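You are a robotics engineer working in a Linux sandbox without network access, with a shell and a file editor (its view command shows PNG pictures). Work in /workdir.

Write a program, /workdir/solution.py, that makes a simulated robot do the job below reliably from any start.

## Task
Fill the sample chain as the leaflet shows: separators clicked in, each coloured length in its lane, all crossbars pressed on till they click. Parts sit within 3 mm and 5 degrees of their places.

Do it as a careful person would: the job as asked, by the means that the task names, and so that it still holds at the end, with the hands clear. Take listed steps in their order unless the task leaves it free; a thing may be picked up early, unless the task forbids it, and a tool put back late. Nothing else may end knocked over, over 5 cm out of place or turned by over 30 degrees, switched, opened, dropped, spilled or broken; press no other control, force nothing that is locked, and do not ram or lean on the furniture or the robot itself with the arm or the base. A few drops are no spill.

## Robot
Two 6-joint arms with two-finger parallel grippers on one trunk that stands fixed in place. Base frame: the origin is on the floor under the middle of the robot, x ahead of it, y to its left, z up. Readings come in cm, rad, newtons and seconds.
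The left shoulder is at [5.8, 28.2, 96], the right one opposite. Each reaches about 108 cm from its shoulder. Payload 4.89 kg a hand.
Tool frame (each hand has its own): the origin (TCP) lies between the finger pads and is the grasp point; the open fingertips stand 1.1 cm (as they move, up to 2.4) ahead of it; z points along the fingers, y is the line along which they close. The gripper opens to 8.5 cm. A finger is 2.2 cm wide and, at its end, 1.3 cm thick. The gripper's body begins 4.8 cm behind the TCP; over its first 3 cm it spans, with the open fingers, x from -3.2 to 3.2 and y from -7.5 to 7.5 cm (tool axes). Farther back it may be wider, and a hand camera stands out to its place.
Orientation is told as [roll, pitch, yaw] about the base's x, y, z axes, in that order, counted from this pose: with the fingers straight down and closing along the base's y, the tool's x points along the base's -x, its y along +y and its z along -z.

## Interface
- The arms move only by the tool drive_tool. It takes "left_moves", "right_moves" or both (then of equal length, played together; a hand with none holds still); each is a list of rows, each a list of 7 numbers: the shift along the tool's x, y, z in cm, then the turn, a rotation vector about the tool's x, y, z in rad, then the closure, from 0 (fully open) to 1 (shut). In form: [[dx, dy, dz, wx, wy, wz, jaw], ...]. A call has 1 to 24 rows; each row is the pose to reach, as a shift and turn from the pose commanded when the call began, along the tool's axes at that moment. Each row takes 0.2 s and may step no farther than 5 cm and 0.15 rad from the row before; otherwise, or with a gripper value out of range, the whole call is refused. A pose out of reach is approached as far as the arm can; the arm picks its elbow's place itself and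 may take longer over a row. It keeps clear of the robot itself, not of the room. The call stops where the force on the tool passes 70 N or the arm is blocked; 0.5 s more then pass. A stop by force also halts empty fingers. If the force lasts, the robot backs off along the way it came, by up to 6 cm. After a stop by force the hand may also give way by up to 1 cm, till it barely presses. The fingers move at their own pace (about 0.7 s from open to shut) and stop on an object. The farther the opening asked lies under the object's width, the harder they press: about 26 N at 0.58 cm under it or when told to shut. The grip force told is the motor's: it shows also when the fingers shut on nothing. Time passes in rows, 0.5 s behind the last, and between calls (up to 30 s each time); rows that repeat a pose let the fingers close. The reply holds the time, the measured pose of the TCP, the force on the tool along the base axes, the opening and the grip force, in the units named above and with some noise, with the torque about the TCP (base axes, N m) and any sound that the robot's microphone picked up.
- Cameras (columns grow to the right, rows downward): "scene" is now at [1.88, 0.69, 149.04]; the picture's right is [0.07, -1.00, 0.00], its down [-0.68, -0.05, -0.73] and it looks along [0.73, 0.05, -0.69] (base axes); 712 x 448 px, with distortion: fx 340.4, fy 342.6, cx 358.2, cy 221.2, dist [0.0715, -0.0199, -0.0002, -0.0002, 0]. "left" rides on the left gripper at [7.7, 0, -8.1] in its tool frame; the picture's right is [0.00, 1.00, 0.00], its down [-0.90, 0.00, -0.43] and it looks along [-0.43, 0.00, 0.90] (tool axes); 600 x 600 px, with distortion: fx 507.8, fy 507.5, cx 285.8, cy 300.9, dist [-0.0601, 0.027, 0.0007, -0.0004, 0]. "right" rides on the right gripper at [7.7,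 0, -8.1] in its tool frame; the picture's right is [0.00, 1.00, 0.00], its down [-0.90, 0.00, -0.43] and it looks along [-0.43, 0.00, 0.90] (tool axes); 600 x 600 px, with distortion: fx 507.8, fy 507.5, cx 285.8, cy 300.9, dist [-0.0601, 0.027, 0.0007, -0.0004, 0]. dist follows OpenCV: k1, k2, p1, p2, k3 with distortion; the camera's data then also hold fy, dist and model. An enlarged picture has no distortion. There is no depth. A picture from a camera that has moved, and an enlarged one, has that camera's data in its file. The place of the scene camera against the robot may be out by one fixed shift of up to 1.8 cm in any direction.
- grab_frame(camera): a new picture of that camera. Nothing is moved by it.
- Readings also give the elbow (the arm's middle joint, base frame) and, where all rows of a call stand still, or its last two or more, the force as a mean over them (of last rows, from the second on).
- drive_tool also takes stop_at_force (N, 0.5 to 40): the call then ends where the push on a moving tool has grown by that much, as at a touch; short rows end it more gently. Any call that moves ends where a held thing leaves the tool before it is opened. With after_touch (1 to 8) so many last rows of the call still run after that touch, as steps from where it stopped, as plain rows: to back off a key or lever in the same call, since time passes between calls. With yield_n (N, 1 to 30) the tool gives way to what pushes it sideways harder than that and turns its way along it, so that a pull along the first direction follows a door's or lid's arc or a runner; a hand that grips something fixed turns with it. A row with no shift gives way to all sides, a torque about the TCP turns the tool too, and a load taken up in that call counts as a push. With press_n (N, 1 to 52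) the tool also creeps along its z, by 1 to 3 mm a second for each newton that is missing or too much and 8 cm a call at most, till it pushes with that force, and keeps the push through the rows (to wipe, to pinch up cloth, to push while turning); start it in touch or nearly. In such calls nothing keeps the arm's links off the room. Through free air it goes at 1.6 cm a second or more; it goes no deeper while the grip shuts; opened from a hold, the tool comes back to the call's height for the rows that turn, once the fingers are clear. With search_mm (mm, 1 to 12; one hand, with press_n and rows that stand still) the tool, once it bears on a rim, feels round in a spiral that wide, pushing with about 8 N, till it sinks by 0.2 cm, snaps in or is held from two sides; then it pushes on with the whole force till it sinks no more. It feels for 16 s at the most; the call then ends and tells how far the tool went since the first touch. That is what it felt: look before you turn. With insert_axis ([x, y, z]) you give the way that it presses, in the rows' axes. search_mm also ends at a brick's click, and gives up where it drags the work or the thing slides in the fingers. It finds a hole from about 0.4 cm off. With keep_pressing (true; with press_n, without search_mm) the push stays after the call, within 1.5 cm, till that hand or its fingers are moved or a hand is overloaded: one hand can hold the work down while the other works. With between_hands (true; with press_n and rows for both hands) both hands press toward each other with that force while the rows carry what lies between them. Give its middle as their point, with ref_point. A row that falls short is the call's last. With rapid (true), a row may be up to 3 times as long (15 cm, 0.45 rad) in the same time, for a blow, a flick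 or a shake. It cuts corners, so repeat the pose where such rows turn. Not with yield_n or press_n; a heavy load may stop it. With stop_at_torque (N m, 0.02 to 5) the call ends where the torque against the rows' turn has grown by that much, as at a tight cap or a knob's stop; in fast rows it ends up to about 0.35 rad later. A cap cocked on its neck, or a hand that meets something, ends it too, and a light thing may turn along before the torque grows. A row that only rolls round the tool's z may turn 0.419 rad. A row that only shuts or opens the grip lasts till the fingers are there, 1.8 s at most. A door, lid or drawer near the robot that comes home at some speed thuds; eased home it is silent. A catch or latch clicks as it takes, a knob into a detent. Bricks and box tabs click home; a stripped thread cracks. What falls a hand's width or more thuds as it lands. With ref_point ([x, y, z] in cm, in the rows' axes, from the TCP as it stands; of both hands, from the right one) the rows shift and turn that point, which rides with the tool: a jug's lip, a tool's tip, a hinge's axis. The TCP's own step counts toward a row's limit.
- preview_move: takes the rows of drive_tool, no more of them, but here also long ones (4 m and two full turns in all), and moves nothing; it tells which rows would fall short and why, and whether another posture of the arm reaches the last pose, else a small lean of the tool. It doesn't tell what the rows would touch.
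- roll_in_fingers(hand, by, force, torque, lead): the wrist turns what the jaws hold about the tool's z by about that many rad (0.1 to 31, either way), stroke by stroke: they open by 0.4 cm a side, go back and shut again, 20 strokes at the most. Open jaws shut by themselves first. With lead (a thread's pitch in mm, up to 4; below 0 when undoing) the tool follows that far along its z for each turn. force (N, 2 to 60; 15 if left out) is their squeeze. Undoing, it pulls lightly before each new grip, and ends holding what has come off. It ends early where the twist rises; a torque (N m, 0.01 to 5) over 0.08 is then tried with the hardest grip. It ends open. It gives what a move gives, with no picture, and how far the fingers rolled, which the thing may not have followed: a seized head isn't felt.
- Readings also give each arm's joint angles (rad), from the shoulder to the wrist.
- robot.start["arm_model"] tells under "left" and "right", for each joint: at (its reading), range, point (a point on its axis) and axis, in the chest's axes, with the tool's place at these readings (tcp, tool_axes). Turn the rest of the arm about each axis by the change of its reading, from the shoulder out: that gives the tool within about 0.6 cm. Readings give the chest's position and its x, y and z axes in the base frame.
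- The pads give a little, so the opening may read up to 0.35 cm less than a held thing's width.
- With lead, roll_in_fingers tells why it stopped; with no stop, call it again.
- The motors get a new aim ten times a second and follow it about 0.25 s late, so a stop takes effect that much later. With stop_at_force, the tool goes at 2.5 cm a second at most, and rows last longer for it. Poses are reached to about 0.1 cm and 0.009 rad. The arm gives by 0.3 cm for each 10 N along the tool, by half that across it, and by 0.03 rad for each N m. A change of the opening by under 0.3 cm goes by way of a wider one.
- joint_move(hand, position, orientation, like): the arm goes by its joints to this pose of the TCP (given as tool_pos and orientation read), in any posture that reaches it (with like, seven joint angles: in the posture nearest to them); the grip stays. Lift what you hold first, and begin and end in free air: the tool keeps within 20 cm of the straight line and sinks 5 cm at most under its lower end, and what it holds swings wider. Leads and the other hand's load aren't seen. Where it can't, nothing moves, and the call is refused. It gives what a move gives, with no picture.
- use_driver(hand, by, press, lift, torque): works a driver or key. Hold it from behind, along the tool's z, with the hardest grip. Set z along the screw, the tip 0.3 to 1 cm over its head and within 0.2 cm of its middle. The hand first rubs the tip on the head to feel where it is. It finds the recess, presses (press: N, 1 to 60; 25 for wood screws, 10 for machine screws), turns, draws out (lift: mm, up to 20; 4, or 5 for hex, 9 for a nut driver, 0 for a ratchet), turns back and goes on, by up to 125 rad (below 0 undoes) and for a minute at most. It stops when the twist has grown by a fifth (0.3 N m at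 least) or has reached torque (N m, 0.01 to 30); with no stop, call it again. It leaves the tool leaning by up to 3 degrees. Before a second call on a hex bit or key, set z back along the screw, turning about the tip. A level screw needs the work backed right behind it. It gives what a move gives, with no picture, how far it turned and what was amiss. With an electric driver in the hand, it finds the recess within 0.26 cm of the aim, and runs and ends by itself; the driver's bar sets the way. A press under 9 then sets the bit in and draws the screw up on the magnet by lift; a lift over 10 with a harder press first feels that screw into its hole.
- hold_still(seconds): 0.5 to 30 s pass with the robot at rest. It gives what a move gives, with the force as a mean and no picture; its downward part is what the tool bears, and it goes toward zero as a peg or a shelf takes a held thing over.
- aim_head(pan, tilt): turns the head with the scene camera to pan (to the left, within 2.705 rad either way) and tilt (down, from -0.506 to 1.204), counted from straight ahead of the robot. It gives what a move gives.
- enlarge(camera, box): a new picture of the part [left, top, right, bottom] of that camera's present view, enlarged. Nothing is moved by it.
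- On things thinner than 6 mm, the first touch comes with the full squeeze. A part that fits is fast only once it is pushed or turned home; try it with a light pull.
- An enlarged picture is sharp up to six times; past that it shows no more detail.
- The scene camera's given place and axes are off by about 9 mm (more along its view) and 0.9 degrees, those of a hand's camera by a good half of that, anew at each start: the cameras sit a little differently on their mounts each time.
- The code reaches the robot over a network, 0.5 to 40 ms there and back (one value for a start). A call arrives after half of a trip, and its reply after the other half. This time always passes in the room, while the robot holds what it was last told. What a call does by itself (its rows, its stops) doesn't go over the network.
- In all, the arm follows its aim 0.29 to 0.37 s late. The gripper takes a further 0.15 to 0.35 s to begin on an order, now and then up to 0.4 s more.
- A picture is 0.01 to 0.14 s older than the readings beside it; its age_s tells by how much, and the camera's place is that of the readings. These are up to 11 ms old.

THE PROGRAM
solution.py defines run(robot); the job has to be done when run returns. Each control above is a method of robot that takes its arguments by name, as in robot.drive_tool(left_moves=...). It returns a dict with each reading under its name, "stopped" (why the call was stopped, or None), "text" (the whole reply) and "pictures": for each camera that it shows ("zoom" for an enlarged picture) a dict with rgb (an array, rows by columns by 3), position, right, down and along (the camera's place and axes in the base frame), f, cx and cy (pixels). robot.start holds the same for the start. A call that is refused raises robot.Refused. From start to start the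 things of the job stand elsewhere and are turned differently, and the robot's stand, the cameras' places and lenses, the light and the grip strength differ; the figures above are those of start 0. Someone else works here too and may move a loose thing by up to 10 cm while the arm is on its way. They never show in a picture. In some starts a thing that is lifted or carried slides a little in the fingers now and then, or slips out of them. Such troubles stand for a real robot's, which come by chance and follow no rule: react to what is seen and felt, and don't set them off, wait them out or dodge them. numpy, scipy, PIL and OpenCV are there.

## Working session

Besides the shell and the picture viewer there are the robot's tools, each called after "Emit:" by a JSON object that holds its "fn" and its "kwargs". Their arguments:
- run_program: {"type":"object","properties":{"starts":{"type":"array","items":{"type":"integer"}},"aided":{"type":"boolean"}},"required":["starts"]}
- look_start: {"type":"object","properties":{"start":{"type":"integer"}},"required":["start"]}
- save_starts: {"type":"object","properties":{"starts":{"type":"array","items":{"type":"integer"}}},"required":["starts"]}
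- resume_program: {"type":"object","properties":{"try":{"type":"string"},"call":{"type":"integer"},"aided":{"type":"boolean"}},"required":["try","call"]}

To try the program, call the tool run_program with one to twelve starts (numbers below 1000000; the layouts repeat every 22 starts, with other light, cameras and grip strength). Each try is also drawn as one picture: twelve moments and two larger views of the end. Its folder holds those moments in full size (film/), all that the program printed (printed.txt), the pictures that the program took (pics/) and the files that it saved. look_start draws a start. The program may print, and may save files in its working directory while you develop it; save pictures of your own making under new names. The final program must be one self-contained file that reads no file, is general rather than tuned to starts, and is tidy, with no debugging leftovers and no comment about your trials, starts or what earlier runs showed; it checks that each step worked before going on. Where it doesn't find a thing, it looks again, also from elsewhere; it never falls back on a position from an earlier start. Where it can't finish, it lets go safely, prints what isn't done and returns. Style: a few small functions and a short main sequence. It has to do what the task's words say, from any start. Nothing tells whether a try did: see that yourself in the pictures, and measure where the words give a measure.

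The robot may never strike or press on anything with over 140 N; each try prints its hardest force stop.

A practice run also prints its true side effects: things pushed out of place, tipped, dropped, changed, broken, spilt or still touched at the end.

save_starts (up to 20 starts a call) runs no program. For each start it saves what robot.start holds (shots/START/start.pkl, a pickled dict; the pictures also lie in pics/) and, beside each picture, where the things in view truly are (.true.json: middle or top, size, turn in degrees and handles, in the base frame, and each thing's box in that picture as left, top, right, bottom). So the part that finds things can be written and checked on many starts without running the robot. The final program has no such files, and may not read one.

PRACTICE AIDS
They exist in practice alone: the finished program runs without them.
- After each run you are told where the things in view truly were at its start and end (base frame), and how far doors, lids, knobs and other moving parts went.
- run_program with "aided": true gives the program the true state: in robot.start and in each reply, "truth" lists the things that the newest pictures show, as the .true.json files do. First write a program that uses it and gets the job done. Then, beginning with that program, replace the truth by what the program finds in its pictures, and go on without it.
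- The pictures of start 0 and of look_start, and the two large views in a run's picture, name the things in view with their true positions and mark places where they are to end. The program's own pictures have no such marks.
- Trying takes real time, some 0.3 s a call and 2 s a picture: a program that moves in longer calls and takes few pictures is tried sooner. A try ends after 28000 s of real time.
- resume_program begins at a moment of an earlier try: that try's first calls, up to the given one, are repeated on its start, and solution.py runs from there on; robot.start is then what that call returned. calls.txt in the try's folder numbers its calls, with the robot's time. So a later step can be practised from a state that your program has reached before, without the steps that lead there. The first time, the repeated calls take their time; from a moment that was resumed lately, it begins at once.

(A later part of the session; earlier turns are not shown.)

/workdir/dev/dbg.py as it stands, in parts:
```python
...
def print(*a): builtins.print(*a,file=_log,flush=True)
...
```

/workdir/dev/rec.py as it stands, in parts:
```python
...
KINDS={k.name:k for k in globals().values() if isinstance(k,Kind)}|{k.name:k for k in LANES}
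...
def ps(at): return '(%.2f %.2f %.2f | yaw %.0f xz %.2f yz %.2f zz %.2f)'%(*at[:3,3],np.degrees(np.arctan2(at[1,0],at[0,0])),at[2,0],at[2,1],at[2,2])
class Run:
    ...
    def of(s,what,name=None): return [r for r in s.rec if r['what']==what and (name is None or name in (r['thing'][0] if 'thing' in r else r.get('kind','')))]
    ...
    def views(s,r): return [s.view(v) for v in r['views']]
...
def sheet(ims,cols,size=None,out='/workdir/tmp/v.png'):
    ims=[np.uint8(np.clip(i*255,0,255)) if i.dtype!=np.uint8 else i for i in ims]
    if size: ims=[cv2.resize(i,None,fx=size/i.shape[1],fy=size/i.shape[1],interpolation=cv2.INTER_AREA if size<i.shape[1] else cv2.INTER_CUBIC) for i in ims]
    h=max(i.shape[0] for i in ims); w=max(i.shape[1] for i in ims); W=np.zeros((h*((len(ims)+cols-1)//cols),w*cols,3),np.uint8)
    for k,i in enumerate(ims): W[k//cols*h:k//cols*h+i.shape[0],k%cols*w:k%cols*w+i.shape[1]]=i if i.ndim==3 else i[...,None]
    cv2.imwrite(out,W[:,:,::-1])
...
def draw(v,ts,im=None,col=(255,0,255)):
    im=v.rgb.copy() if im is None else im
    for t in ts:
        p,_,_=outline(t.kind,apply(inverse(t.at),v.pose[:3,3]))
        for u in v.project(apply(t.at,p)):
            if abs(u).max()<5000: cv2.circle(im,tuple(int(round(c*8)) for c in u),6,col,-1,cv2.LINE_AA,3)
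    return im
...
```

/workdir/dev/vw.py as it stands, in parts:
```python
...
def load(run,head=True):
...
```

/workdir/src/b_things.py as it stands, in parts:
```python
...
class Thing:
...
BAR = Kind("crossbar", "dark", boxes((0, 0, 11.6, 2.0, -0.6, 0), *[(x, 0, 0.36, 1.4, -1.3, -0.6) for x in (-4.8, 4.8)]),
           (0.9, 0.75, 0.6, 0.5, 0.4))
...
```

View /workdir/tmp/v.png

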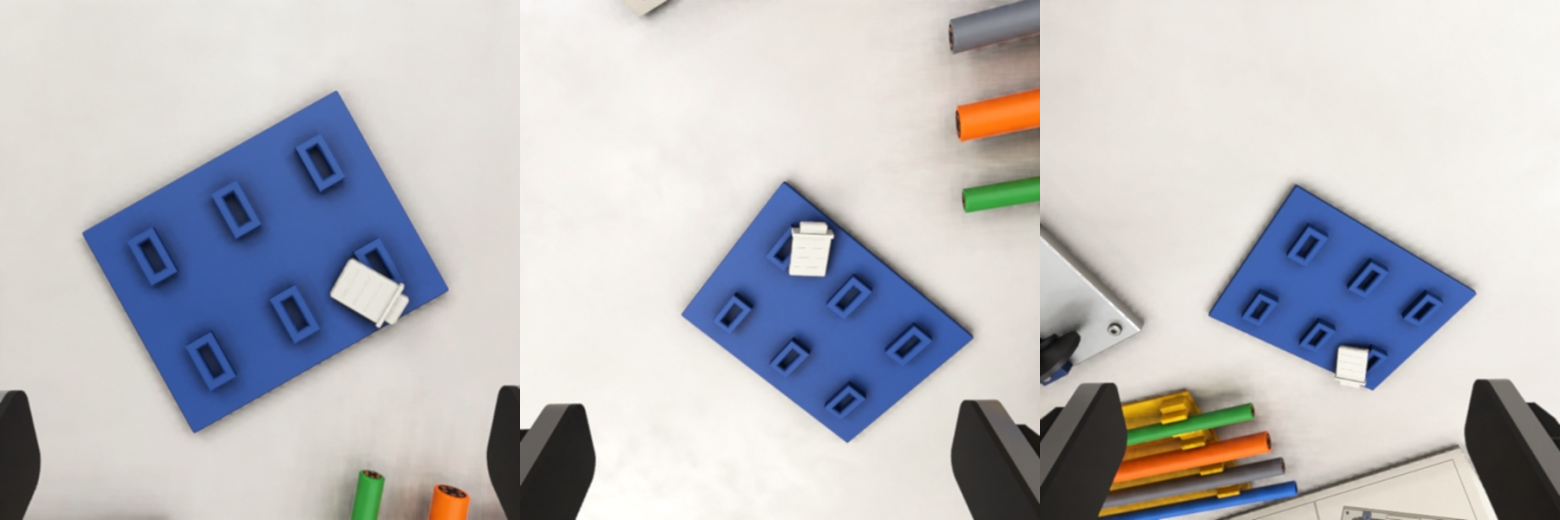

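```bash
cd /workdir; grep -v "check_sockets\|separator\|find \|measure . rack\|measure . tray\|measure . stand\|length sup" runs/016_start0/log.txt | sed -n 1,75p | cut -c1-190; python3 - <<'E'
import pickle
r=pickle.load(open('/workdir/runs/016_start0/rec.pkl','rb'))
for m in [x for x in r if x['what']=='find' and x['kind']=='crossbar'][-1:]: print(m['n'])
m=[x for x in r if x['what']=='measure'][-5]
print([(t['centre'],t['yaw'],t['tilt']) for t in m['truth'] if t['name']=='crossbar'])
E
cat dev/fake.py
```

```text
#18 calibrated left (78.59 4.86 74.08 | yaw 0 xz 0.00 yz 0.00 zz 1.00) [-0.25 -0.32 -0.05 -0.01 -0.01  0.  ] [1.   0.95 0.89] 3.3s
#32 calibrated right (78.51 4.98 73.87 | yaw -0 xz 0.00 yz 0.00 zz 1.00) [ 0.52 -0.08  0.19  0.01  0.01  0.  ] [1.   0.99 0.93] 3.2s
 #111 measure r crossbar sup 0.84 (23.95 -32.03 1.37 | yaw 150 xz -0.01 yz 0.10 zz 1.00) moved 1.65 2.0s T:err [-0.   -0.03  0.12] yaw -120.0 tilt 0
 #118 measure r crossbar sup 0.78 (-0.29 -13.07 2.33 | yaw 88 xz -0.00 yz 0.00 zz 1.00) moved 1.11 2.5s T:err [0.01 0.   0.08] yaw -2.0 tilt 0
 #125 measure r crossbar sup 0.83 (-6.02 -32.21 2.12 | yaw 109 xz -0.17 yz -0.00 zz 0.99) moved 1.90 2.8s T:err [-0.01  0.07  0.08] yaw 19.0 tilt 9
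 #132 measure r crossbar sup 0.46 (0.03 -28.60 2.51 | yaw 123 xz -0.01 yz 0.16 zz 0.99) moved 5.08 2.9s T:err [-2.28  3.31  0.17] yaw 33.0 tilt 0
 #141 measure l crossbar sup 0.58 (-6.69 -4.18 1.77 | yaw 90 xz -0.05 yz 0.30 zz -0.95) moved 0.75 2.0s T:err [-6.49  8.81  0.79] yaw -2.0 tilt 0
 #151 measure r crossbar sup 0.52 (0.27 -5.71 1.71 | yaw 0 xz -0.00 yz -0.02 zz -1.00) moved 3.16 1.8s T:err [0.57 7.35 0.76] yaw -2.0 tilt 0
 #160 measure l crossbar sup 0.46 (1.30 5.60 5.46 | yaw -0 xz -0.00 yz 0.14 zz -0.99) moved 4.66 2.3s T:err [ 1.7  18.65  4.5 ] yaw -2.0 tilt 0
 #192 measure r crossbar sup 0.76 (2.27 -31.97 2.41 | yaw 123 xz -0.00 yz 0.10 zz 1.00) moved 1.30 2.8s T:err [-0.01 -0.04  0.06] yaw 33.0 tilt 0
 #199 measure r crossbar sup 0.80 (-0.19 -13.07 2.42 | yaw 88 xz -0.00 yz 0.27 zz 0.96) moved 0.13 2.4s T:err [-0.07  0.01  0.19] yaw -2.0 tilt 0
 #199 PICK right crossbar cost 0.88 open 3.4 toolz [-0.08  0.   -1.  ] held [-1.   0.   1.5] -> (3.00 -22.00 1.30 | yaw 0 xz 0.00 yz 0.00 zz 1.00)
  #201 pick fit crossbar sup 0.74 step [ 0.04  0.01 -0.   -0.    0.    0.  ] T:err [-0.08  0.05  0.19] yaw -2.0 tilt 0
   #206 t477 r {'stop_at_force': 4} at [ -0.12 -14.02   4.36] load None F [-0.2 -0.8  0.8] w 3.45 None stopped in row 4 (right hand): the force on the tool changed by as much as was asked; t
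Trying again: something is in the hand's way.
 #206 let_go
 #290 measure r crossbar sup 0.87 (23.93 -32.10 1.35 | yaw 150 xz -0.01 yz -0.05 zz 1.00) moved 1.63 2.3s T:err [ 0.03 -0.02  0.1 ] yaw -120.0 tilt 0
 #297 measure r crossbar sup 0.71 (-0.27 -13.08 2.32 | yaw 88 xz -0.01 yz 0.10 zz 0.99) moved 1.10 2.0s T:err [-0.04 -0.    0.07] yaw -2.0 tilt 0
 #304 measure r crossbar sup 0.84 (-6.04 -32.21 2.10 | yaw 109 xz -0.17 yz -0.00 zz 0.99) moved 1.87 2.2s T:err [-0.02  0.07  0.05] yaw 19.0 tilt 9
 #311 measure r crossbar sup 0.45 (0.15 -28.81 2.54 | yaw 123 xz -0.01 yz 0.18 zz 0.98) moved 5.15 2.4s T:err [-2.16  3.09  0.2 ] yaw 33.0 tilt 0
 #320 measure l crossbar sup 0.57 (-6.71 -4.18 1.74 | yaw 90 xz -0.05 yz 0.30 zz -0.95) moved 0.74 1.7s T:err [-6.5   8.81  0.76] yaw -2.0 tilt 0
 #327 measure l crossbar sup 0.00 (3.93 -1.17 0.12 | yaw 89 xz -0.08 yz 0.00 zz -1.00) moved 1.74 1.5s T:err [ 4.32 11.84 -0.83] yaw -2.0 tilt 0
 #337 measure r crossbar sup 0.30 (1.32 -10.60 5.80 | yaw 179 xz 0.10 yz 0.13 zz -0.99) moved 5.69 2.1s T:err [1.68 2.39 4.84] yaw -2.0 tilt 0
 #367 measure r crossbar sup 0.77 (2.31 -31.91 2.48 | yaw 123 xz -0.01 yz 0.26 zz 0.97) moved 1.39 2.3s T:err [-0.05 -0.03  0.15] yaw 33.0 tilt 0
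 #374 measure r crossbar sup 0.81 (-0.23 -13.08 2.33 | yaw 88 xz 0.00 yz 0.12 zz 0.99) moved 0.05 2.7s T:err [-0.01 -0.    0.09] yaw -2.0 tilt 0
 #374 PICK right crossbar cost 0.58 open 3.4 toolz [-0.12  0.   -0.99] held [-1.    0.    1.65] -> (3.00 -22.00 1.30 | yaw 0 xz 0.00 yz 0.00 zz 1.00)
  #376 pick fit crossbar sup 0.64 step [ 0.    0.07 -0.01 -0.   -0.   -0.  ] T:err [-0.08 -0.    0.09] yaw -2.0 tilt 0
   #381 t889 r {'stop_at_force': 4} at [  0.03 -14.1    4.64] load None F [-1.  -0.4  2.3] w 3.36 None stopped in row 5 (right hand): the force on the tool changed by as much as was asked; t
Trying again: something is in the hand's way.
 #381 let_go
 #450 measure r crossbar sup 0.85 (23.94 -32.02 1.37 | yaw 150 xz -0.01 yz 0.02 zz 1.00) moved 1.65 3.1s T:err [0.02 0.02 0.12] yaw -120.0 tilt 0
 #457 measure r crossbar sup 0.78 (-0.29 -13.07 2.34 | yaw 88 xz -0.00 yz 0.02 zz 1.00) moved 1.13 2.6s T:err [-0.01  0.    0.1 ] yaw -2.0 tilt 0
 #465 measure r crossbar sup 0.81 (-6.00 -32.21 2.08 | yaw 109 xz -0.17 yz 0.05 zz 0.98) moved 2.68 2.7s T:err [-0.02  0.06  0.04] yaw 19.0 tilt 9
 #474 measure l crossbar sup 0.57 (-6.72 -4.14 2.04 | yaw 90 xz 0.01 yz 0.30 zz -0.95) moved 0.79 2.0s T:err [-6.51  8.81  1.06] yaw -2.0 tilt 0
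 #484 measure r crossbar sup 0.43 (0.49 -5.80 1.94 | yaw -0 xz 0.00 yz 0.28 zz -0.96) moved 2.98 2.0s T:err [0.79 7.45 0.96] yaw -2.0 tilt 0
 #493 measure l crossbar sup 0.46 (1.31 5.60 5.46 | yaw -0 xz -0.00 yz 0.14 zz -0.99) moved 4.65 1.9s T:err [ 1.71 18.65  4.5 ] yaw -2.0 tilt 0
 #503 measure r crossbar sup 0.00 (-7.17 -28.81 1.51 | yaw 109 xz -0.15 yz 0.00 zz 0.99) moved 1.29 1.9s T:err [-1.17  3.48 -0.54] yaw 19.0 tilt 9
 #526 measure r crossbar sup 0.82 (2.22 -32.00 2.44 | yaw 123 xz -0.00 yz 0.00 zz 1.00) moved 1.30 2.3s T:err [-0.01 -0.03  0.09] yaw 33.0 tilt 0
 #533 measure r crossbar sup 0.81 (-0.21 -13.09 2.39 | yaw 88 xz -0.00 yz 0.16 zz 0.99) moved 0.10 2.6s T:err [-0.02 -0.01  0.15] yaw -2.0 tilt 0
 #533 PICK right crossbar cost 0.80 open 3.4 toolz [-0.16  0.2  -0.97] held [-2.41  0.    2.2 ] -> (3.00 -22.00 1.30 | yaw 0 xz 0.00 yz 0.00 zz 1.00)
  #535 pick fit crossbar sup 0.66 step [ 0.04  0.09 -0.02 -0.    0.    0.  ] T:err [-0.11  0.03  0.15] yaw -2.0 tilt 0
 #542 put_down
   #545 t1278 r {'stop_at_force': 1.5} at [  0.12 -21.98   3.23] load [  2.97 -21.97   1.46] F [0.6 0.3 1.2] w 2.03 None stopped in row 9 (right hand): the force on the tool changed by as mu
 #557 measure l crossbar sup 0.63 (-6.82 -4.16 2.66 | yaw 90 xz 0.01 yz -0.15 zz 0.99) moved 0.62 1.6s T:err [-9.52 17.91  1.42] yaw -90.0 tilt 0
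 #557 DRAG left at [-7.12 -4.16  5.05] by [-3.6  0.   0. ]
 #573 measure l crossbar sup 0.65 (-6.79 -4.03 0.80 | yaw 90 xz -0.02 yz 0.15 zz -0.99) moved 1.87 1.5s T:err [-9.68 18.04  0.84] yaw -90.0 tilt 0
 #573 DRAG left at [-7.18 -4.02  3.78] by [-3.6  0.   0. ]
   #577 t1359 l {'stop_at_force': 2} at [-7.2  -4.07  3.5 ] load None F [ 0.2 -0.6  0.6] w 0.0 None stopped in row 14 (left hand): the force on the tool changed by as much as was asked; the 
 #587 measure l crossbar sup 0.60 (-6.70 -6.63 1.62 | yaw 90 xz 0.10 yz 0.30 zz -0.95) moved 2.73 1.6s T:err [-9.69 15.37  1.64] yaw -90.0 tilt 0
 #587 DRAG right at [-8.14 -6.53  4.58] by [ 1.04 -0.6   0.  ]
 #604 measure r crossbar sup 0.65 (-6.83 -6.06 1.47 | yaw 90 xz 0.17 yz 0.00 zz -0.99) moved 0.61 1.7s T:err [-9.74 16.01  1.51] yaw -90.0 tilt 0
 #604 DRAG right at [-7.13 -6.16  4.45] by [-3.6  0.   0. ]
 #619 measure r crossbar sup 0.64 (-6.74 -6.40 0.94 | yaw 90 xz -0.01 yz 0.30 zz -0.95) moved 0.64 1.9s T:err [-9.85 15.78  0.96] yaw -90.0 tilt 0
 #619 DRAG right at [-7.22 -6.39  3.9 ] by [-3.6  0.   0. ]
   #626 t1476 r {'stop_at_force': 2} at [-7.17 -6.41  3.72] load None F [0.  0.2 1.7] w 0.0 None stopped in row 13 (right hand): the force on the tool changed by as much as was asked; the co
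 #636 measure r crossbar sup 0.65 (-6.72 -6.89 0.94 | yaw 90 xz -0.02 yz 0.28 zz -0.96) moved 0.49 1.5s T:err [-9.81 15.29  0.96] yaw -90.0 tilt 0
 #636 DRAG right at [-7.19 -6.88  3.9 ] by [-3.6  0.   0. ]
   #643 t1517 r {'stop_at_force': 2} at [-7.18 -6.93  3.73] load None F [ 0.2 -0.2  1.1] w 0.0 None stopped in row 14 (right hand): the force on the tool changed by as much as was asked; the
 #653 measure r crossbar sup 0.59 (-6.88 -6.53 1.41 | yaw 90 xz 0.14 yz -0.02 zz -0.99) moved 0.62 1.3s T:err [-9.78 15.55  1.45] yaw -90.0 tilt 0
 #653 DRAG right at [-7.17 -6.61  4.39] by [-3.6  0.   0. ]
 #668 measure r crossbar sup 0.64 (-6.78 -6.53 1.43 | yaw 90 xz 0.16 yz 0.13 zz -0.98) moved 0.10 1.3s T:err [-9.78 15.54  1.47] yaw -90.0 tilt 0
 #668 DRAG right at [-7.16 -6.63  4.41] by [-3.6  0.   0. ]
 #683 measure r crossbar sup 0.51 (-6.74 -5.85 0.89 | yaw 89 xz 0.23 yz 0.40 zz -0.89) moved 0.87 1.9s T:err [-9.92 16.19  0.86] yaw -90.0 tilt 0
Trying again: the crossbar is not where it was.
 #683 let_go
 #753 measure r crossbar sup 0.88 (2.93 -22.26 1.35 | yaw 180 xz -0.01 yz -0.11 zz 0.99) moved 1.37 2.6s T:err [ 0.02 -0.01  0.1 ] yaw -90.0 tilt 0
 #759 measure r crossbar sup 0.87 (23.94 -32.02 1.35 | yaw 150 xz -0.01 yz 0.03 zz 1.00) moved 1.65 2.2s T:err [0.01 0.01 0.1 ] yaw -120.0 tilt 0
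 #766 measure r crossbar sup 0.83 (-6.04 -32.23 2.09 | yaw 109 xz -0.17 yz -0.02 zz 0.99) moved 1.88 2.2s T:err [-0.01  0.06  0.05] yaw 19.0 tilt 9
 #773 measure r crossbar sup 0.50 (-0.05 -28.47 2.52 | yaw 123 xz -0.02 yz 0.14 zz 0.99) moved 5.04 3.1s T:err [-2.35  3.44  0.18] yaw 33.0 tilt 0
 #782 measure l crossbar sup 0.41 (-6.61 -6.57 2.40 | yaw 85 xz 0.15 yz 0.14 zz -0.98) moved 3.17 1.9s T:err [-9.51 15.41  2.43] yaw -90.0 tilt 0
 #792 measure r crossbar sup 0.54 (0.16 -5.70 1.76 | yaw 0 xz -0.00 yz -0.02 zz -1.00) moved 3.27 1.9s T:err [-2.75 16.46  1.81] yaw -90.0 tilt 0
 #801 measure l crossbar sup 0.43 (0.31 5.52 1.47 | yaw 3 xz 0.13 yz 0.00 zz -0.99) moved 3.10 1.6s T:err [-2.57 27.58  1.52] yaw -90.0 tilt 0
 #825 measure r crossbar sup 0.82 (2.23 -32.02 2.45 | yaw 123 xz 0.00 yz 0.00 zz 1.00) moved 1.29 2.1s T:err [ 0.01 -0.05  0.1 ] yaw 33.0 tilt 0
 #832 measure r crossbar sup 0.90 (2.17 -32.01 2.43 | yaw 123 xz -0.00 yz -0.08 zz 1.00) moved 2.14 2.2s T:err [-0.   -0.01  0.08] yaw 33.0 tilt 0
 #841 measure l crossbar sup 0.57 (37.19 55.74 0.14 | yaw 90 xz -0.02 yz 0.89 zz 0.45) moved 1.89 2.7s T:err [33.81 77.8  -0.75] yaw -90.0 tilt 0
1269
[([78.5, 5.0, 78.4], 90.0, 0), ([78.5, 16.2, 78.4], -90.0, 0), ([78.5, 10.6, 78.4], 90.0, 0), ([78.5, -0.6, 78.4], 90.0, 0), ([88.7, -25.7, 75.7], 27.0, 0)]
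import pickle,glob,sys,types,time
exec(compile(''.join(open(f).read() for f in sorted(glob.glob('/workdir/src/*.py'))),'src','exec'))
np.set_printoptions(precision=2, suppress=True, linewidth=190)
def ps(at):
    return '(%.1f %.1f %.1f | yaw %.0f xz %.2f yz %.2f zz %.2f)'%(*at[:3,3],np.degrees(np.arctan2(at[1,0],at[0,0])),at[2,0],at[2,1],at[2,2])
KINDS={k.name:k for k in(*LANES,STAND,TRAY,RACK,BAR,SEPARATOR,CHAIN,PLATE,BACKDROP)}
def fake(chain):
    st=pickle.load(open('/workdir/shots/0/start.pkl','rb'))
    b=Bench(types.SimpleNamespace(start=st))
    for a in b.arms: a.eye.chain=chain
    return b
def from_truth(run):
    log,cal=pickle.load(open(f'/workdir/runs/{run}/views.pkl','rb'))
    b=fake(cal['left'][0]); T=next(d for tag,d,cam in log if tag=='truth')
    for t in T:
        c=apply(inverse(cal['left'][0]),t['centre']); c[2]=t['centre'][2]-74; y=np.radians(t['yaw']); n=t['name']
        k={'crossbar':BAR,'separator':SEPARATOR,'separator stand':STAND,'crossbar stand':TRAY,'cable rest':RACK}.get(n) or next((k for k in LANES if k.colour in n and 'sample' in n),None)
        if k is None: continue
        at=slide(c)@spin(Z,y+(0 if k.round or k is RACK else np.pi/2))
        if k is BAR and t['tilt']>40: at=at@spin(X,np.radians(t['tilt']))
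        mid=np.array([k.shape[:,0].min(0),k.shape[:,1].max(0)]).mean(0)
        b.loose.append(Thing(k,at@slide(-mid)))
    return b
```

```bash
cd /workdir; cat > tmp/a.py <<'E'
exec(open('/workdir/dev/rec.py').read())
R=Run('016_start0')
r=R.of('find','crossbar'); a=R.views(r[0]); b=R.views(r[-1])
print([ (x['n'],len(x['views'])) for x in r])
sheet([v.rgb for v in a+b[:3]],3,520)
E
python3 tmp/a.py
```

```text
[(105, 3), (182, 5), (284, 3), (357, 5), (441, 3), (516, 5), (744, 3), (815, 5), (1269, 3)]
```

View /workdir/tmp/v.png

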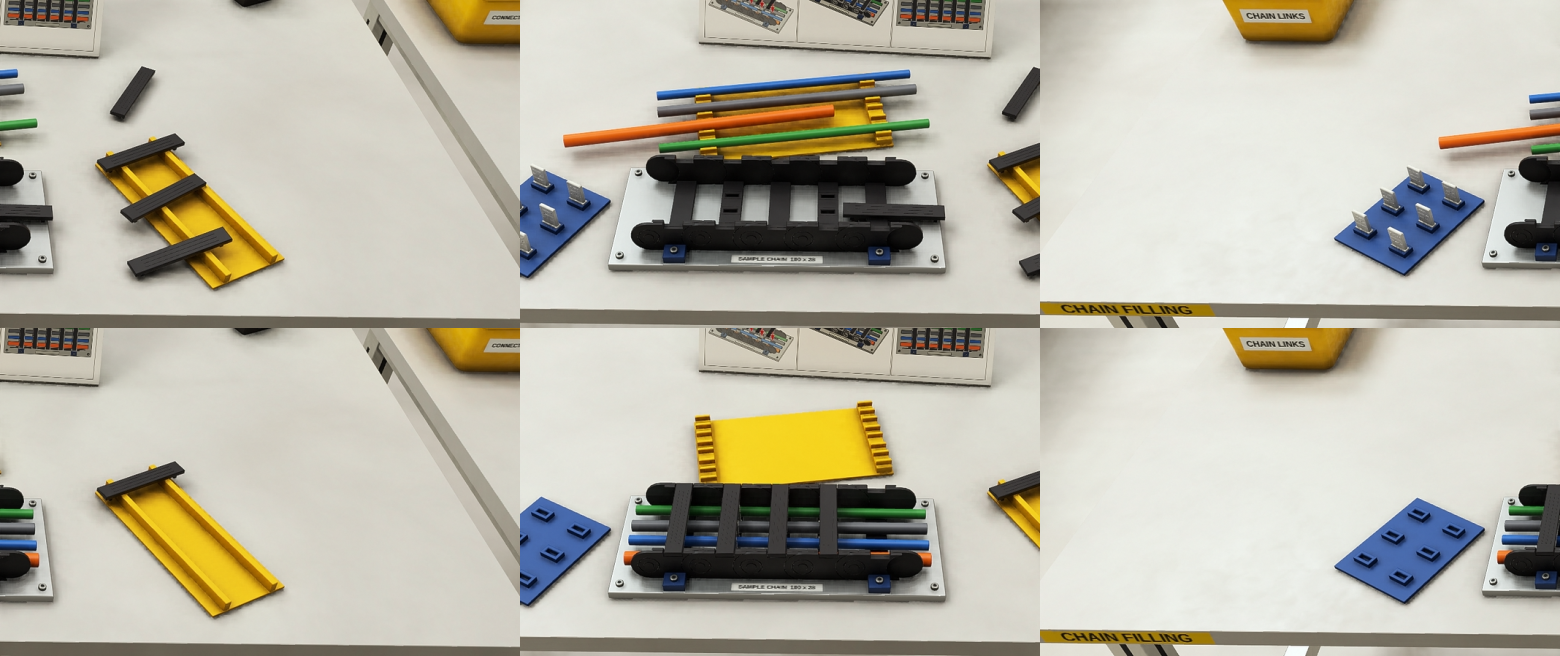

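```bash
cd /workdir; cat > tmp/a.py <<'E'
exec(open('/workdir/dev/rec.py').read())
R=Run('016_start0')
ims=[]
for r in R.of('pick','crossbar')[:3]:
    v=R.views(r)[0]; ims.append(draw(v,[Thing(BAR,r['result'][1])])); print(r['n'],ps(v.own[0].at),v.own[0].at[:3,:3].T)
sheet(ims,3,520)
E
python3 tmp/a.py; grep -h "stop_at_force" runs/016_start[02]/log.txt | cut -c1-125
```

```text
201 (0.25 -14.11 9.06 | yaw -92 xz 0.00 yz 0.08 zz -1.00) [[-0.03 -1.    0.  ]
 [-1.    0.03  0.08]
 [-0.08 -0.   -1.  ]]
376 (0.51 -14.16 9.13 | yaw -91 xz 0.00 yz 0.12 zz -0.99) [[-0.02 -1.    0.  ]
 [-0.99  0.02  0.12]
 [-0.12  0.   -0.99]]
535 (0.81 -15.89 9.42 | yaw -94 xz -0.19 yz 0.16 zz -0.97) [[-0.06 -0.98 -0.19]
 [-0.99  0.03  0.16]
 [-0.15  0.2  -0.97]]
   #206 t477 r {'stop_at_force': 4} at [ -0.12 -14.02   4.36] load None F [-0.2 -0.8  0.8] w 3.45 None stopped in row 4 (righ
   #381 t889 r {'stop_at_force': 4} at [  0.03 -14.1    4.64] load None F [-1.  -0.4  2.3] w 3.36 None stopped in row 5 (righ
   #545 t1278 r {'stop_at_force': 1.5} at [  0.12 -21.98   3.23] load [  2.97 -21.97   1.46] F [0.6 0.3 1.2] w 2.03 None stop
   #577 t1359 l {'stop_at_force': 2} at [-7.2  -4.07  3.5 ] load None F [ 0.2 -0.6  0.6] w 0.0 None stopped in row 14 (left h
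   #626 t1476 r {'stop_at_force': 2} at [-7.17 -6.41  3.72] load None F [0.  0.2 1.7] w 0.0 None stopped in row 13 (right han
   #643 t1517 r {'stop_at_force': 2} at [-7.18 -6.93  3.73] load None F [ 0.2 -0.2  1.1] w 0.0 None stopped in row 14 (right 
   #1020 t2348 l {'stop_at_force': 2} at [1.59 8.4  5.27] load None F [-0.4  0.6  0.7] w 0.0 None stopped in row 14 (left han
   #228 t536 l {'stop_at_force': 1.5} at [14.99 38.07  2.76] load [15.01 38.06  0.79] F [ 0.1 -0.5  0.5] w 1.58 None stopped 
   #436 t949 l {'stop_at_force': 2} at [-1.58 -8.37  5.15] load None F [ 0.1 -1.3  0.7] w 0.0 None stopped in row 13 (left ha
   #516 t1122 r {'stop_at_force': 2} at [-3.75 -8.52  5.71] load None F [ 0.1 -0.1  0.1] w 0.01 None stopped in row 11 (right
   #565 t1234 r {'stop_at_force': 1.5} at [  7.78 -21.96   2.93] load [  9.03 -21.95   1.36] F [ 0.5 -0.5  0.3] w 2.0 None st
   #586 t1278 r {'stop_at_force': 1.5} at [  7.8  -21.98   2.94] load [  9.02 -21.97   1.37] F [ 1.  -0.7  0.8] w 1.98 None s
   #608 t1326 r {'stop_at_force': 1.5} at [  7.71 -22.04   3.05] load [  8.99 -22.02   1.44] F [0.7 0.5 0. ] w 1.97 None stop
   #651 t1419 l {'stop_at_force': 2} at [-10.01 -20.22   4.39] load None F [-0.4 -0.4  0.6] w 0.0 None stopped in row 14 (lef
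   #1019 t2260 r {'stop_at_force': 2} at [ 29.9  -28.83   4.08] load None F [0.8 0.3 0.2] w 0.02 None stopped in row 11 (righ
```

View /workdir/tmp/v.png

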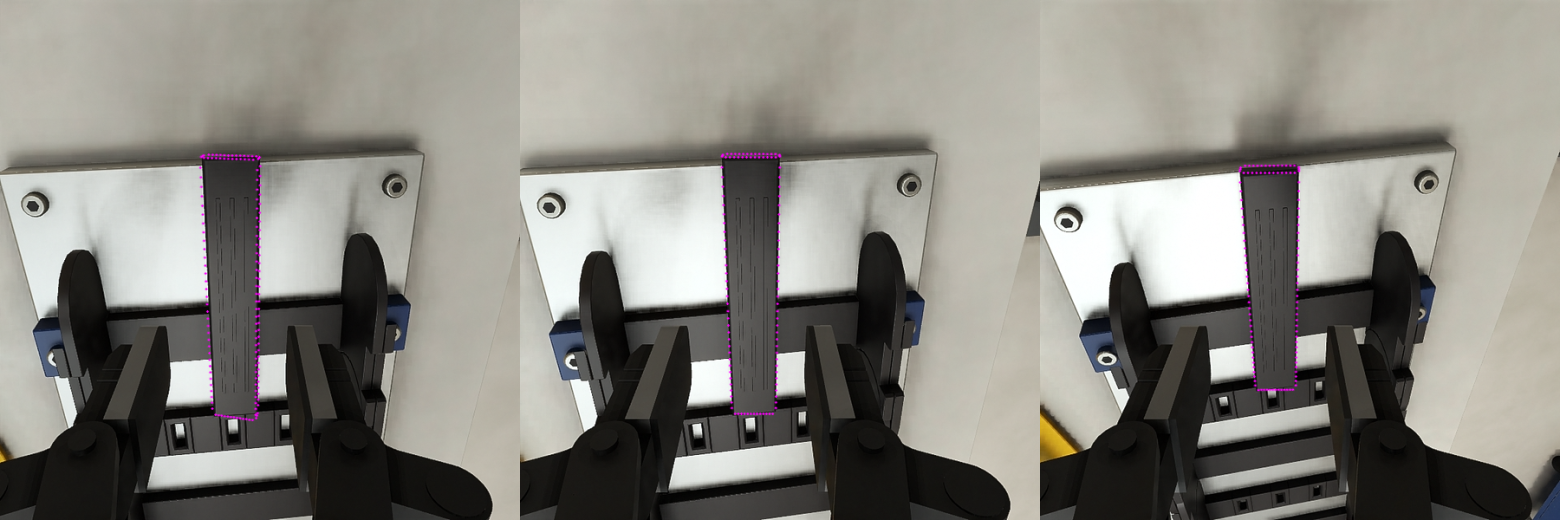

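```bash
cd /workdir; awk '/ADVANCE crossbar/{p=1} p' runs/016_start2/log.txt | grep -v "check_sockets\|find \|measure . rack\|measure . tray\|measure . stand\|length sup\|ADVANCE" | sed 's/stopped in row.*//' | cut -c1-175 | head -90; python3 - <<'E'
import pickle
r=pickle.load(open('/workdir/runs/016_start2/rec.pkl','rb'))
print([t for m in r if m['what']=='measure' and m['thing'][0]=='rack' for t in m['truth'] if 'rest' in t['name']][:1])
E
```

```text
 #532 measure r crossbar sup 0.80 (15.11 -27.55 2.23 | yaw 71 xz -0.18 yz 0.01 zz 0.98) moved 0.07 2.3s T:err [-0.02  0.15  0.09] yaw -19.0 tilt 10
 #532 PICK right crossbar cost 0.43 open 3.4 toolz [-0.    0.02 -1.  ] held [1.52 0.   1.4 ] -> (0.00 -5.60 5.00 | yaw 0 xz 0.00 yz 0.00 zz 1.00)
  #534 pick fit crossbar sup 0.93 step [ 0.03 -0.06  0.01 -0.    0.    0.  ] T:err [0.05 0.17 0.09] yaw -19.0 tilt 10
  #541 gauge fit crossbar sup 0.78 step [-0.12  0.06 -0.07  0.    0.05 -0.  ] T:err [ 0.03  0.03 -0.01] yaw -90.0 tilt 1
   #544 t1186 r {'press_n': 20, 'search_mm': 4} at [ 1.37 -5.66  6.64] load [ 0.06 -5.68  4.88] F [ 0.3 -0.9  1.4] w 2.02 snap 
 #553 measure r crossbar sup 0.79 (2.61 -34.23 2.43 | yaw 80 xz -0.00 yz -0.04 zz 1.00) moved 0.05 2.4s T:err [0.03 0.12 0.08] yaw 170.0 tilt 0
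 #553 PICK right crossbar cost 0.55 open 3.4 toolz [-0.   -0.2  -0.98] held [-0.93 -0.    1.9 ] -> (0.00 5.60 5.00 | yaw 180 xz 0.00 yz 0.00 zz 1.00)
  #555 pick fit crossbar sup 0.70 step [-0.01 -0.03 -0.   -0.   -0.    0.  ] T:err [0.06 0.1  0.08] yaw 170.0 tilt 0
 #562 put_anywhere
 #562 put_down
   #565 t1234 r {'stop_at_force': 1.5} at [  7.78 -21.96   2.93] load [  9.03 -21.95   1.36] F [ 0.5 -0.5  0.3] w 2.0 None 
 #574 measure r crossbar sup 0.81 (9.04 -21.87 1.34 | yaw -0 xz 0.01 yz -0.07 zz 1.00) moved 0.09 2.4s T:err [-0.03  0.02  0.09] yaw -90.0 tilt 0
 #574 PICK right crossbar cost 0.35 open 3.4 toolz [ 0.2  -0.07 -0.98] held [-0.93  0.    1.9 ] -> (0.00 5.60 5.00 | yaw 0 xz 0.00 yz 0.00 zz 1.00)
  #576 pick fit crossbar sup 0.97 step [ 0.03 -0.02 -0.    0.   -0.    0.  ] T:err [-0.   -0.01  0.09] yaw -90.0 tilt 0
 #583 put_anywhere
 #583 put_down
   #586 t1278 r {'stop_at_force': 1.5} at [  7.8  -21.98   2.94] load [  9.02 -21.97   1.37] F [ 1.  -0.7  0.8] w 1.98 None 
 #596 measure r crossbar sup 0.81 (9.02 -21.90 1.36 | yaw -0 xz 0.01 yz -0.08 zz 1.00) moved 0.07 2.8s T:err [-0.04 -0.02  0.11] yaw -90.0 tilt 0
 #596 PICK right crossbar cost 0.36 open 3.4 toolz [ 0.2  -0.08 -0.98] held [-0.93  0.    1.9 ] -> (0.00 5.60 5.00 | yaw 0 xz 0.00 yz 0.00 zz 1.00)
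  #598 pick fit crossbar sup 0.74 step [ 0.02 -0.03 -0.    0.   -0.    0.  ] T:err [-0.02 -0.04  0.11] yaw -90.0 tilt 0
 #605 put_anywhere
 #605 put_down
   #608 t1326 r {'stop_at_force': 1.5} at [  7.71 -22.04   3.05] load [  8.99 -22.02   1.44] F [0.7 0.5 0. ] w 1.97 None 
 #618 measure r crossbar sup 0.83 (8.95 -21.87 1.35 | yaw 0 xz 0.01 yz -0.06 zz 1.00) moved 0.17 2.9s T:err [-0.01  0.02  0.11] yaw -90.0 tilt 0
 #618 PICK right crossbar cost 0.35 open 3.4 toolz [ 0.2  -0.06 -0.98] held [-0.93  0.    1.9 ] -> (0.00 5.60 5.00 | yaw 0 xz 0.00 yz 0.00 zz 1.00)
  #620 pick fit crossbar sup 0.96 step [-0.02 -0.01 -0.    0.   -0.    0.  ] T:err [-0.03  0.01  0.11] yaw -90.0 tilt 0
  #628 gauge fit crossbar sup 0.44 step [ 0.11  0.05  0.04  0.    0.03 -0.  ] T:err [0.06 0.04 0.09] yaw -90.0 tilt 4
   #634 t1379 r {'press_n': 20, 'search_mm': 4} at [-1.34  5.56  6.66] load [0.02 5.54 5.04] F [0.6 1.1 1.2] w 1.99 snap 
 #646 measure l crossbar sup 0.86 (-10.04 -20.22 1.18 | yaw 86 xz -0.01 yz -0.91 zz 0.42) moved 0.17 2.4s T:err [ 0.03 -0.1   0.01] yaw 176.0 tilt 66
 #646 DRAG left at [-10.02 -20.22   4.48] by [ 1.6  -0.11  0.  ]
   #651 t1419 l {'stop_at_force': 2} at [-10.01 -20.22   4.39] load None F [-0.4 -0.4  0.6] w 0.0 None 
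 #661 measure l crossbar sup 0.88 (-11.45 -20.12 0.04 | yaw 88 xz 0.00 yz 0.14 zz -0.99) moved 1.82 2.3s T:err [-0.06 -0.07  0.08] yaw -2.0 tilt 180
 #661 PICK right crossbar cost 8.47 open 5.2 toolz [-0.1   0.37 -0.93] held [2.18 0.   4.21] -> (-2.00 0.00 14.00 | yaw 0 xz 1.00 yz 0.00 zz 0.00)
  #665 pick fit crossbar sup 0.98 step [-0.08  0.17  0.02 -0.   -0.    0.  ] T:err [-0.04  0.08  0.08] yaw -2.0 tilt 180
Trying again: the fingers missed the crossbar.
 #671 let_go
 #729 measure r crossbar sup 0.92 (15.11 -42.48 0.07 | yaw 45 xz -0.00 yz -0.16 zz -0.99) moved 1.79 2.7s T:err [ 0.06 -0.03  0.11] yaw 135.0 tilt 180
 #736 measure r crossbar sup 0.90 (-10.48 -19.79 0.05 | yaw 92 xz 0.00 yz 0.26 zz -0.97) moved 1.52 2.4s T:err [-0.11  0.09  0.08] yaw 2.0 tilt 180
 #744 measure r crossbar sup 0.89 (28.81 -28.84 1.41 | yaw 20 xz 0.00 yz 0.17 zz 0.99) moved 1.41 2.3s T:err [-0.02  0.15  0.17] yaw 110.0 tilt 0
 #791 measure l crossbar sup 0.90 (-10.67 -19.73 0.06 | yaw 92 xz 0.00 yz 0.04 zz -1.00) moved 0.20 2.6s T:err [-0.02 -0.08  0.11] yaw 2.0 tilt 180
 #791 PICK right crossbar cost 5.72 open 3.4 toolz [ 0.01  0.57 -0.82] held [1.83 0.   4.53] -> (-2.00 0.00 14.00 | yaw 0 xz 1.00 yz 0.00 zz 0.00)
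  #795 pick fit crossbar sup 0.99 step [-0.07  0.15  0.01 -0.   -0.    0.  ] T:err [-0.01  0.08  0.11] yaw 2.0 tilt 180
 #802 hand_over
  #821 gauge fit crossbar sup 0.95 step [-0.09 -0.12  0.   -0.   -0.    0.  ] T:err [ 0.03 -0.1  -0.08] yaw -89.0 tilt 3
   #827 t1814 l {'press_n': 20, 'search_mm': 4} at [0.62 0.02 6.53] load [-0.    0.07  4.86] F [0.8 0.1 1.4] w 2.0 snap 
 #838 measure r crossbar sup 0.97 (15.11 -42.48 0.00 | yaw 45 xz -0.00 yz -0.16 zz -0.99) moved 0.07 2.3s T:err [ 0.07 -0.04  0.04] yaw 135.0 tilt 180
 #838 DRAG right at [ 15.96 -42.1    2.99] by [-3.12 -1.8   0.  ]
 #853 measure r crossbar sup 0.59 (9.98 -47.44 -0.01 | yaw 45 xz 0.00 yz -0.13 zz -0.99) moved 7.14 2.1s T:err [0.5  0.53 0.04] yaw 135.0 tilt 180
 #853 PICK right crossbar cost 7.69 open 5.2 toolz [-0.18 -0.47 -0.86] held [1.77 0.   4.61] -> (-2.00 0.00 14.00 | yaw 0 xz 1.00 yz 0.00 zz 0.00)
  #857 pick fit crossbar sup 0.69 step [ 0.01  0.01 -0.   -0.    0.    0.  ] T:err [0.52 0.53 0.04] yaw 135.0 tilt 180
Trying again: the fingers missed the crossbar.
 #863 let_go
 #921 measure r crossbar sup 0.88 (9.22 -47.50 0.04 | yaw 52 xz -0.01 yz 0.00 zz -1.00) moved 1.67 2.7s T:err [-0.01  0.03  0.09] yaw 142.0 tilt 180
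 #927 measure r crossbar sup 0.81 (28.76 -28.80 1.37 | yaw 20 xz -0.00 yz 0.05 zz 1.00) moved 1.36 2.8s T:err [-0.04  0.11  0.12] yaw 110.0 tilt 0
 #971 measure r crossbar sup 0.98 (9.22 -47.51 0.01 | yaw 52 xz -0.00 yz -0.00 zz -1.00) moved 0.03 3.5s T:err [-0.01  0.03  0.06] yaw 142.0 tilt 180
 #971 PICK right crossbar cost 5.59 open 3.4 toolz [-0.27 -0.34 -0.9 ] held [2.34 0.   4.06] -> (-2.00 0.00 14.00 | yaw 0 xz 1.00 yz 0.00 zz 0.00)
  #974 pick fit crossbar sup 1.00 step [-0.01  0.03 -0.    0.    0.    0.  ] T:err [ 0.   -0.    0.06] yaw 142.0 tilt 180
 #980 hand_over
  #999 gauge fit crossbar sup 1.00 step [-0.21 -0.08  0.   -0.    0.01  0.  ] T:err [ 0.04 -0.06 -0.06] yaw -90.0 tilt 1
   #1002 t2216 l {'press_n': 20, 'search_mm': 4} at [ 0.82 11.28  6.66] load [ 0.09 11.29  4.94] F [-0.9  0.5  3.4] w 1.99 snap 
 #1013 measure r crossbar sup 0.87 (28.77 -28.77 1.34 | yaw 20 xz 0.00 yz -0.01 zz 1.00) moved 0.05 2.3s T:err [-0.01  0.11  0.09] yaw 110.0 tilt 0
 #1013 DRAG right at [ 29.88 -28.77   3.97] by [-3.6  0.   0. ]
   #1019 t2260 r {'stop_at_force': 2} at [ 29.9  -28.83   4.08] load None F [0.8 0.3 0.2] w 0.02 None 
 #1029 measure r crossbar sup 0.89 (25.06 -28.79 1.34 | yaw 20 xz -0.00 yz 0.05 zz 1.00) moved 3.71 2.5s T:err [-0.04  0.14  0.09] yaw 110.0 tilt 0
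 #1029 PICK right crossbar cost 0.48 open 3.4 toolz [ 0.17  0.11 -0.98] held [-1.42  0.    2.  ] -> (0.00 -11.20 5.00 | yaw 0 xz 0.00 yz 0.00 zz 1.00)
  #1031 pick fit crossbar sup 0.98 step [ 0.04 -0.02  0.    0.   -0.   -0.  ] T:err [0.01 0.13 0.09] yaw 110.0 tilt 0
  #1040 gauge fit crossbar sup 0.26 step [-0.11  0.03  0.01  0.    0.01 -0.  ] T:err [-0.1   0.09  0.04] yaw 90.0 tilt 3
   #1046 t2316 r {'press_n': 20, 'search_mm': 4} at [ -1.77 -11.29   6.68] load [  0.08 -11.28   5.01] F [-0.1 -0.5  2. ] w 2.01 snap 
The chain is filled.
 #1048 let_go
END #1053 real 3290 cpu 268
[{'name': 'cable rest', 'centre': [90.7, 11.3, 75.0], 'size': [24.4, 14.4, 2.1], 'yaw': -91.0, 'tilt': 0, 'foot_top_z': [74.0, 76.1]}]
```

```bash
cd /workdir; cat > tmp/a.py <<'E'
exec(open('/workdir/dev/rec.py').read())
ims=[]
for run,name,k in (('016_start0','rack',-6),('016_start1','tray',0)):
    R=Run(run); r=R.of('measure',name)[k]; print(r['n'],r['result'][0])
    for v in R.views(r): ims.append(draw(v,[Thing(KINDS[name],r['result'][1])]))
sheet(ims,3,560)
E
python3 tmp/a.py
```

```text
1250 0.49907873739562847
86 0.537375192035025
```

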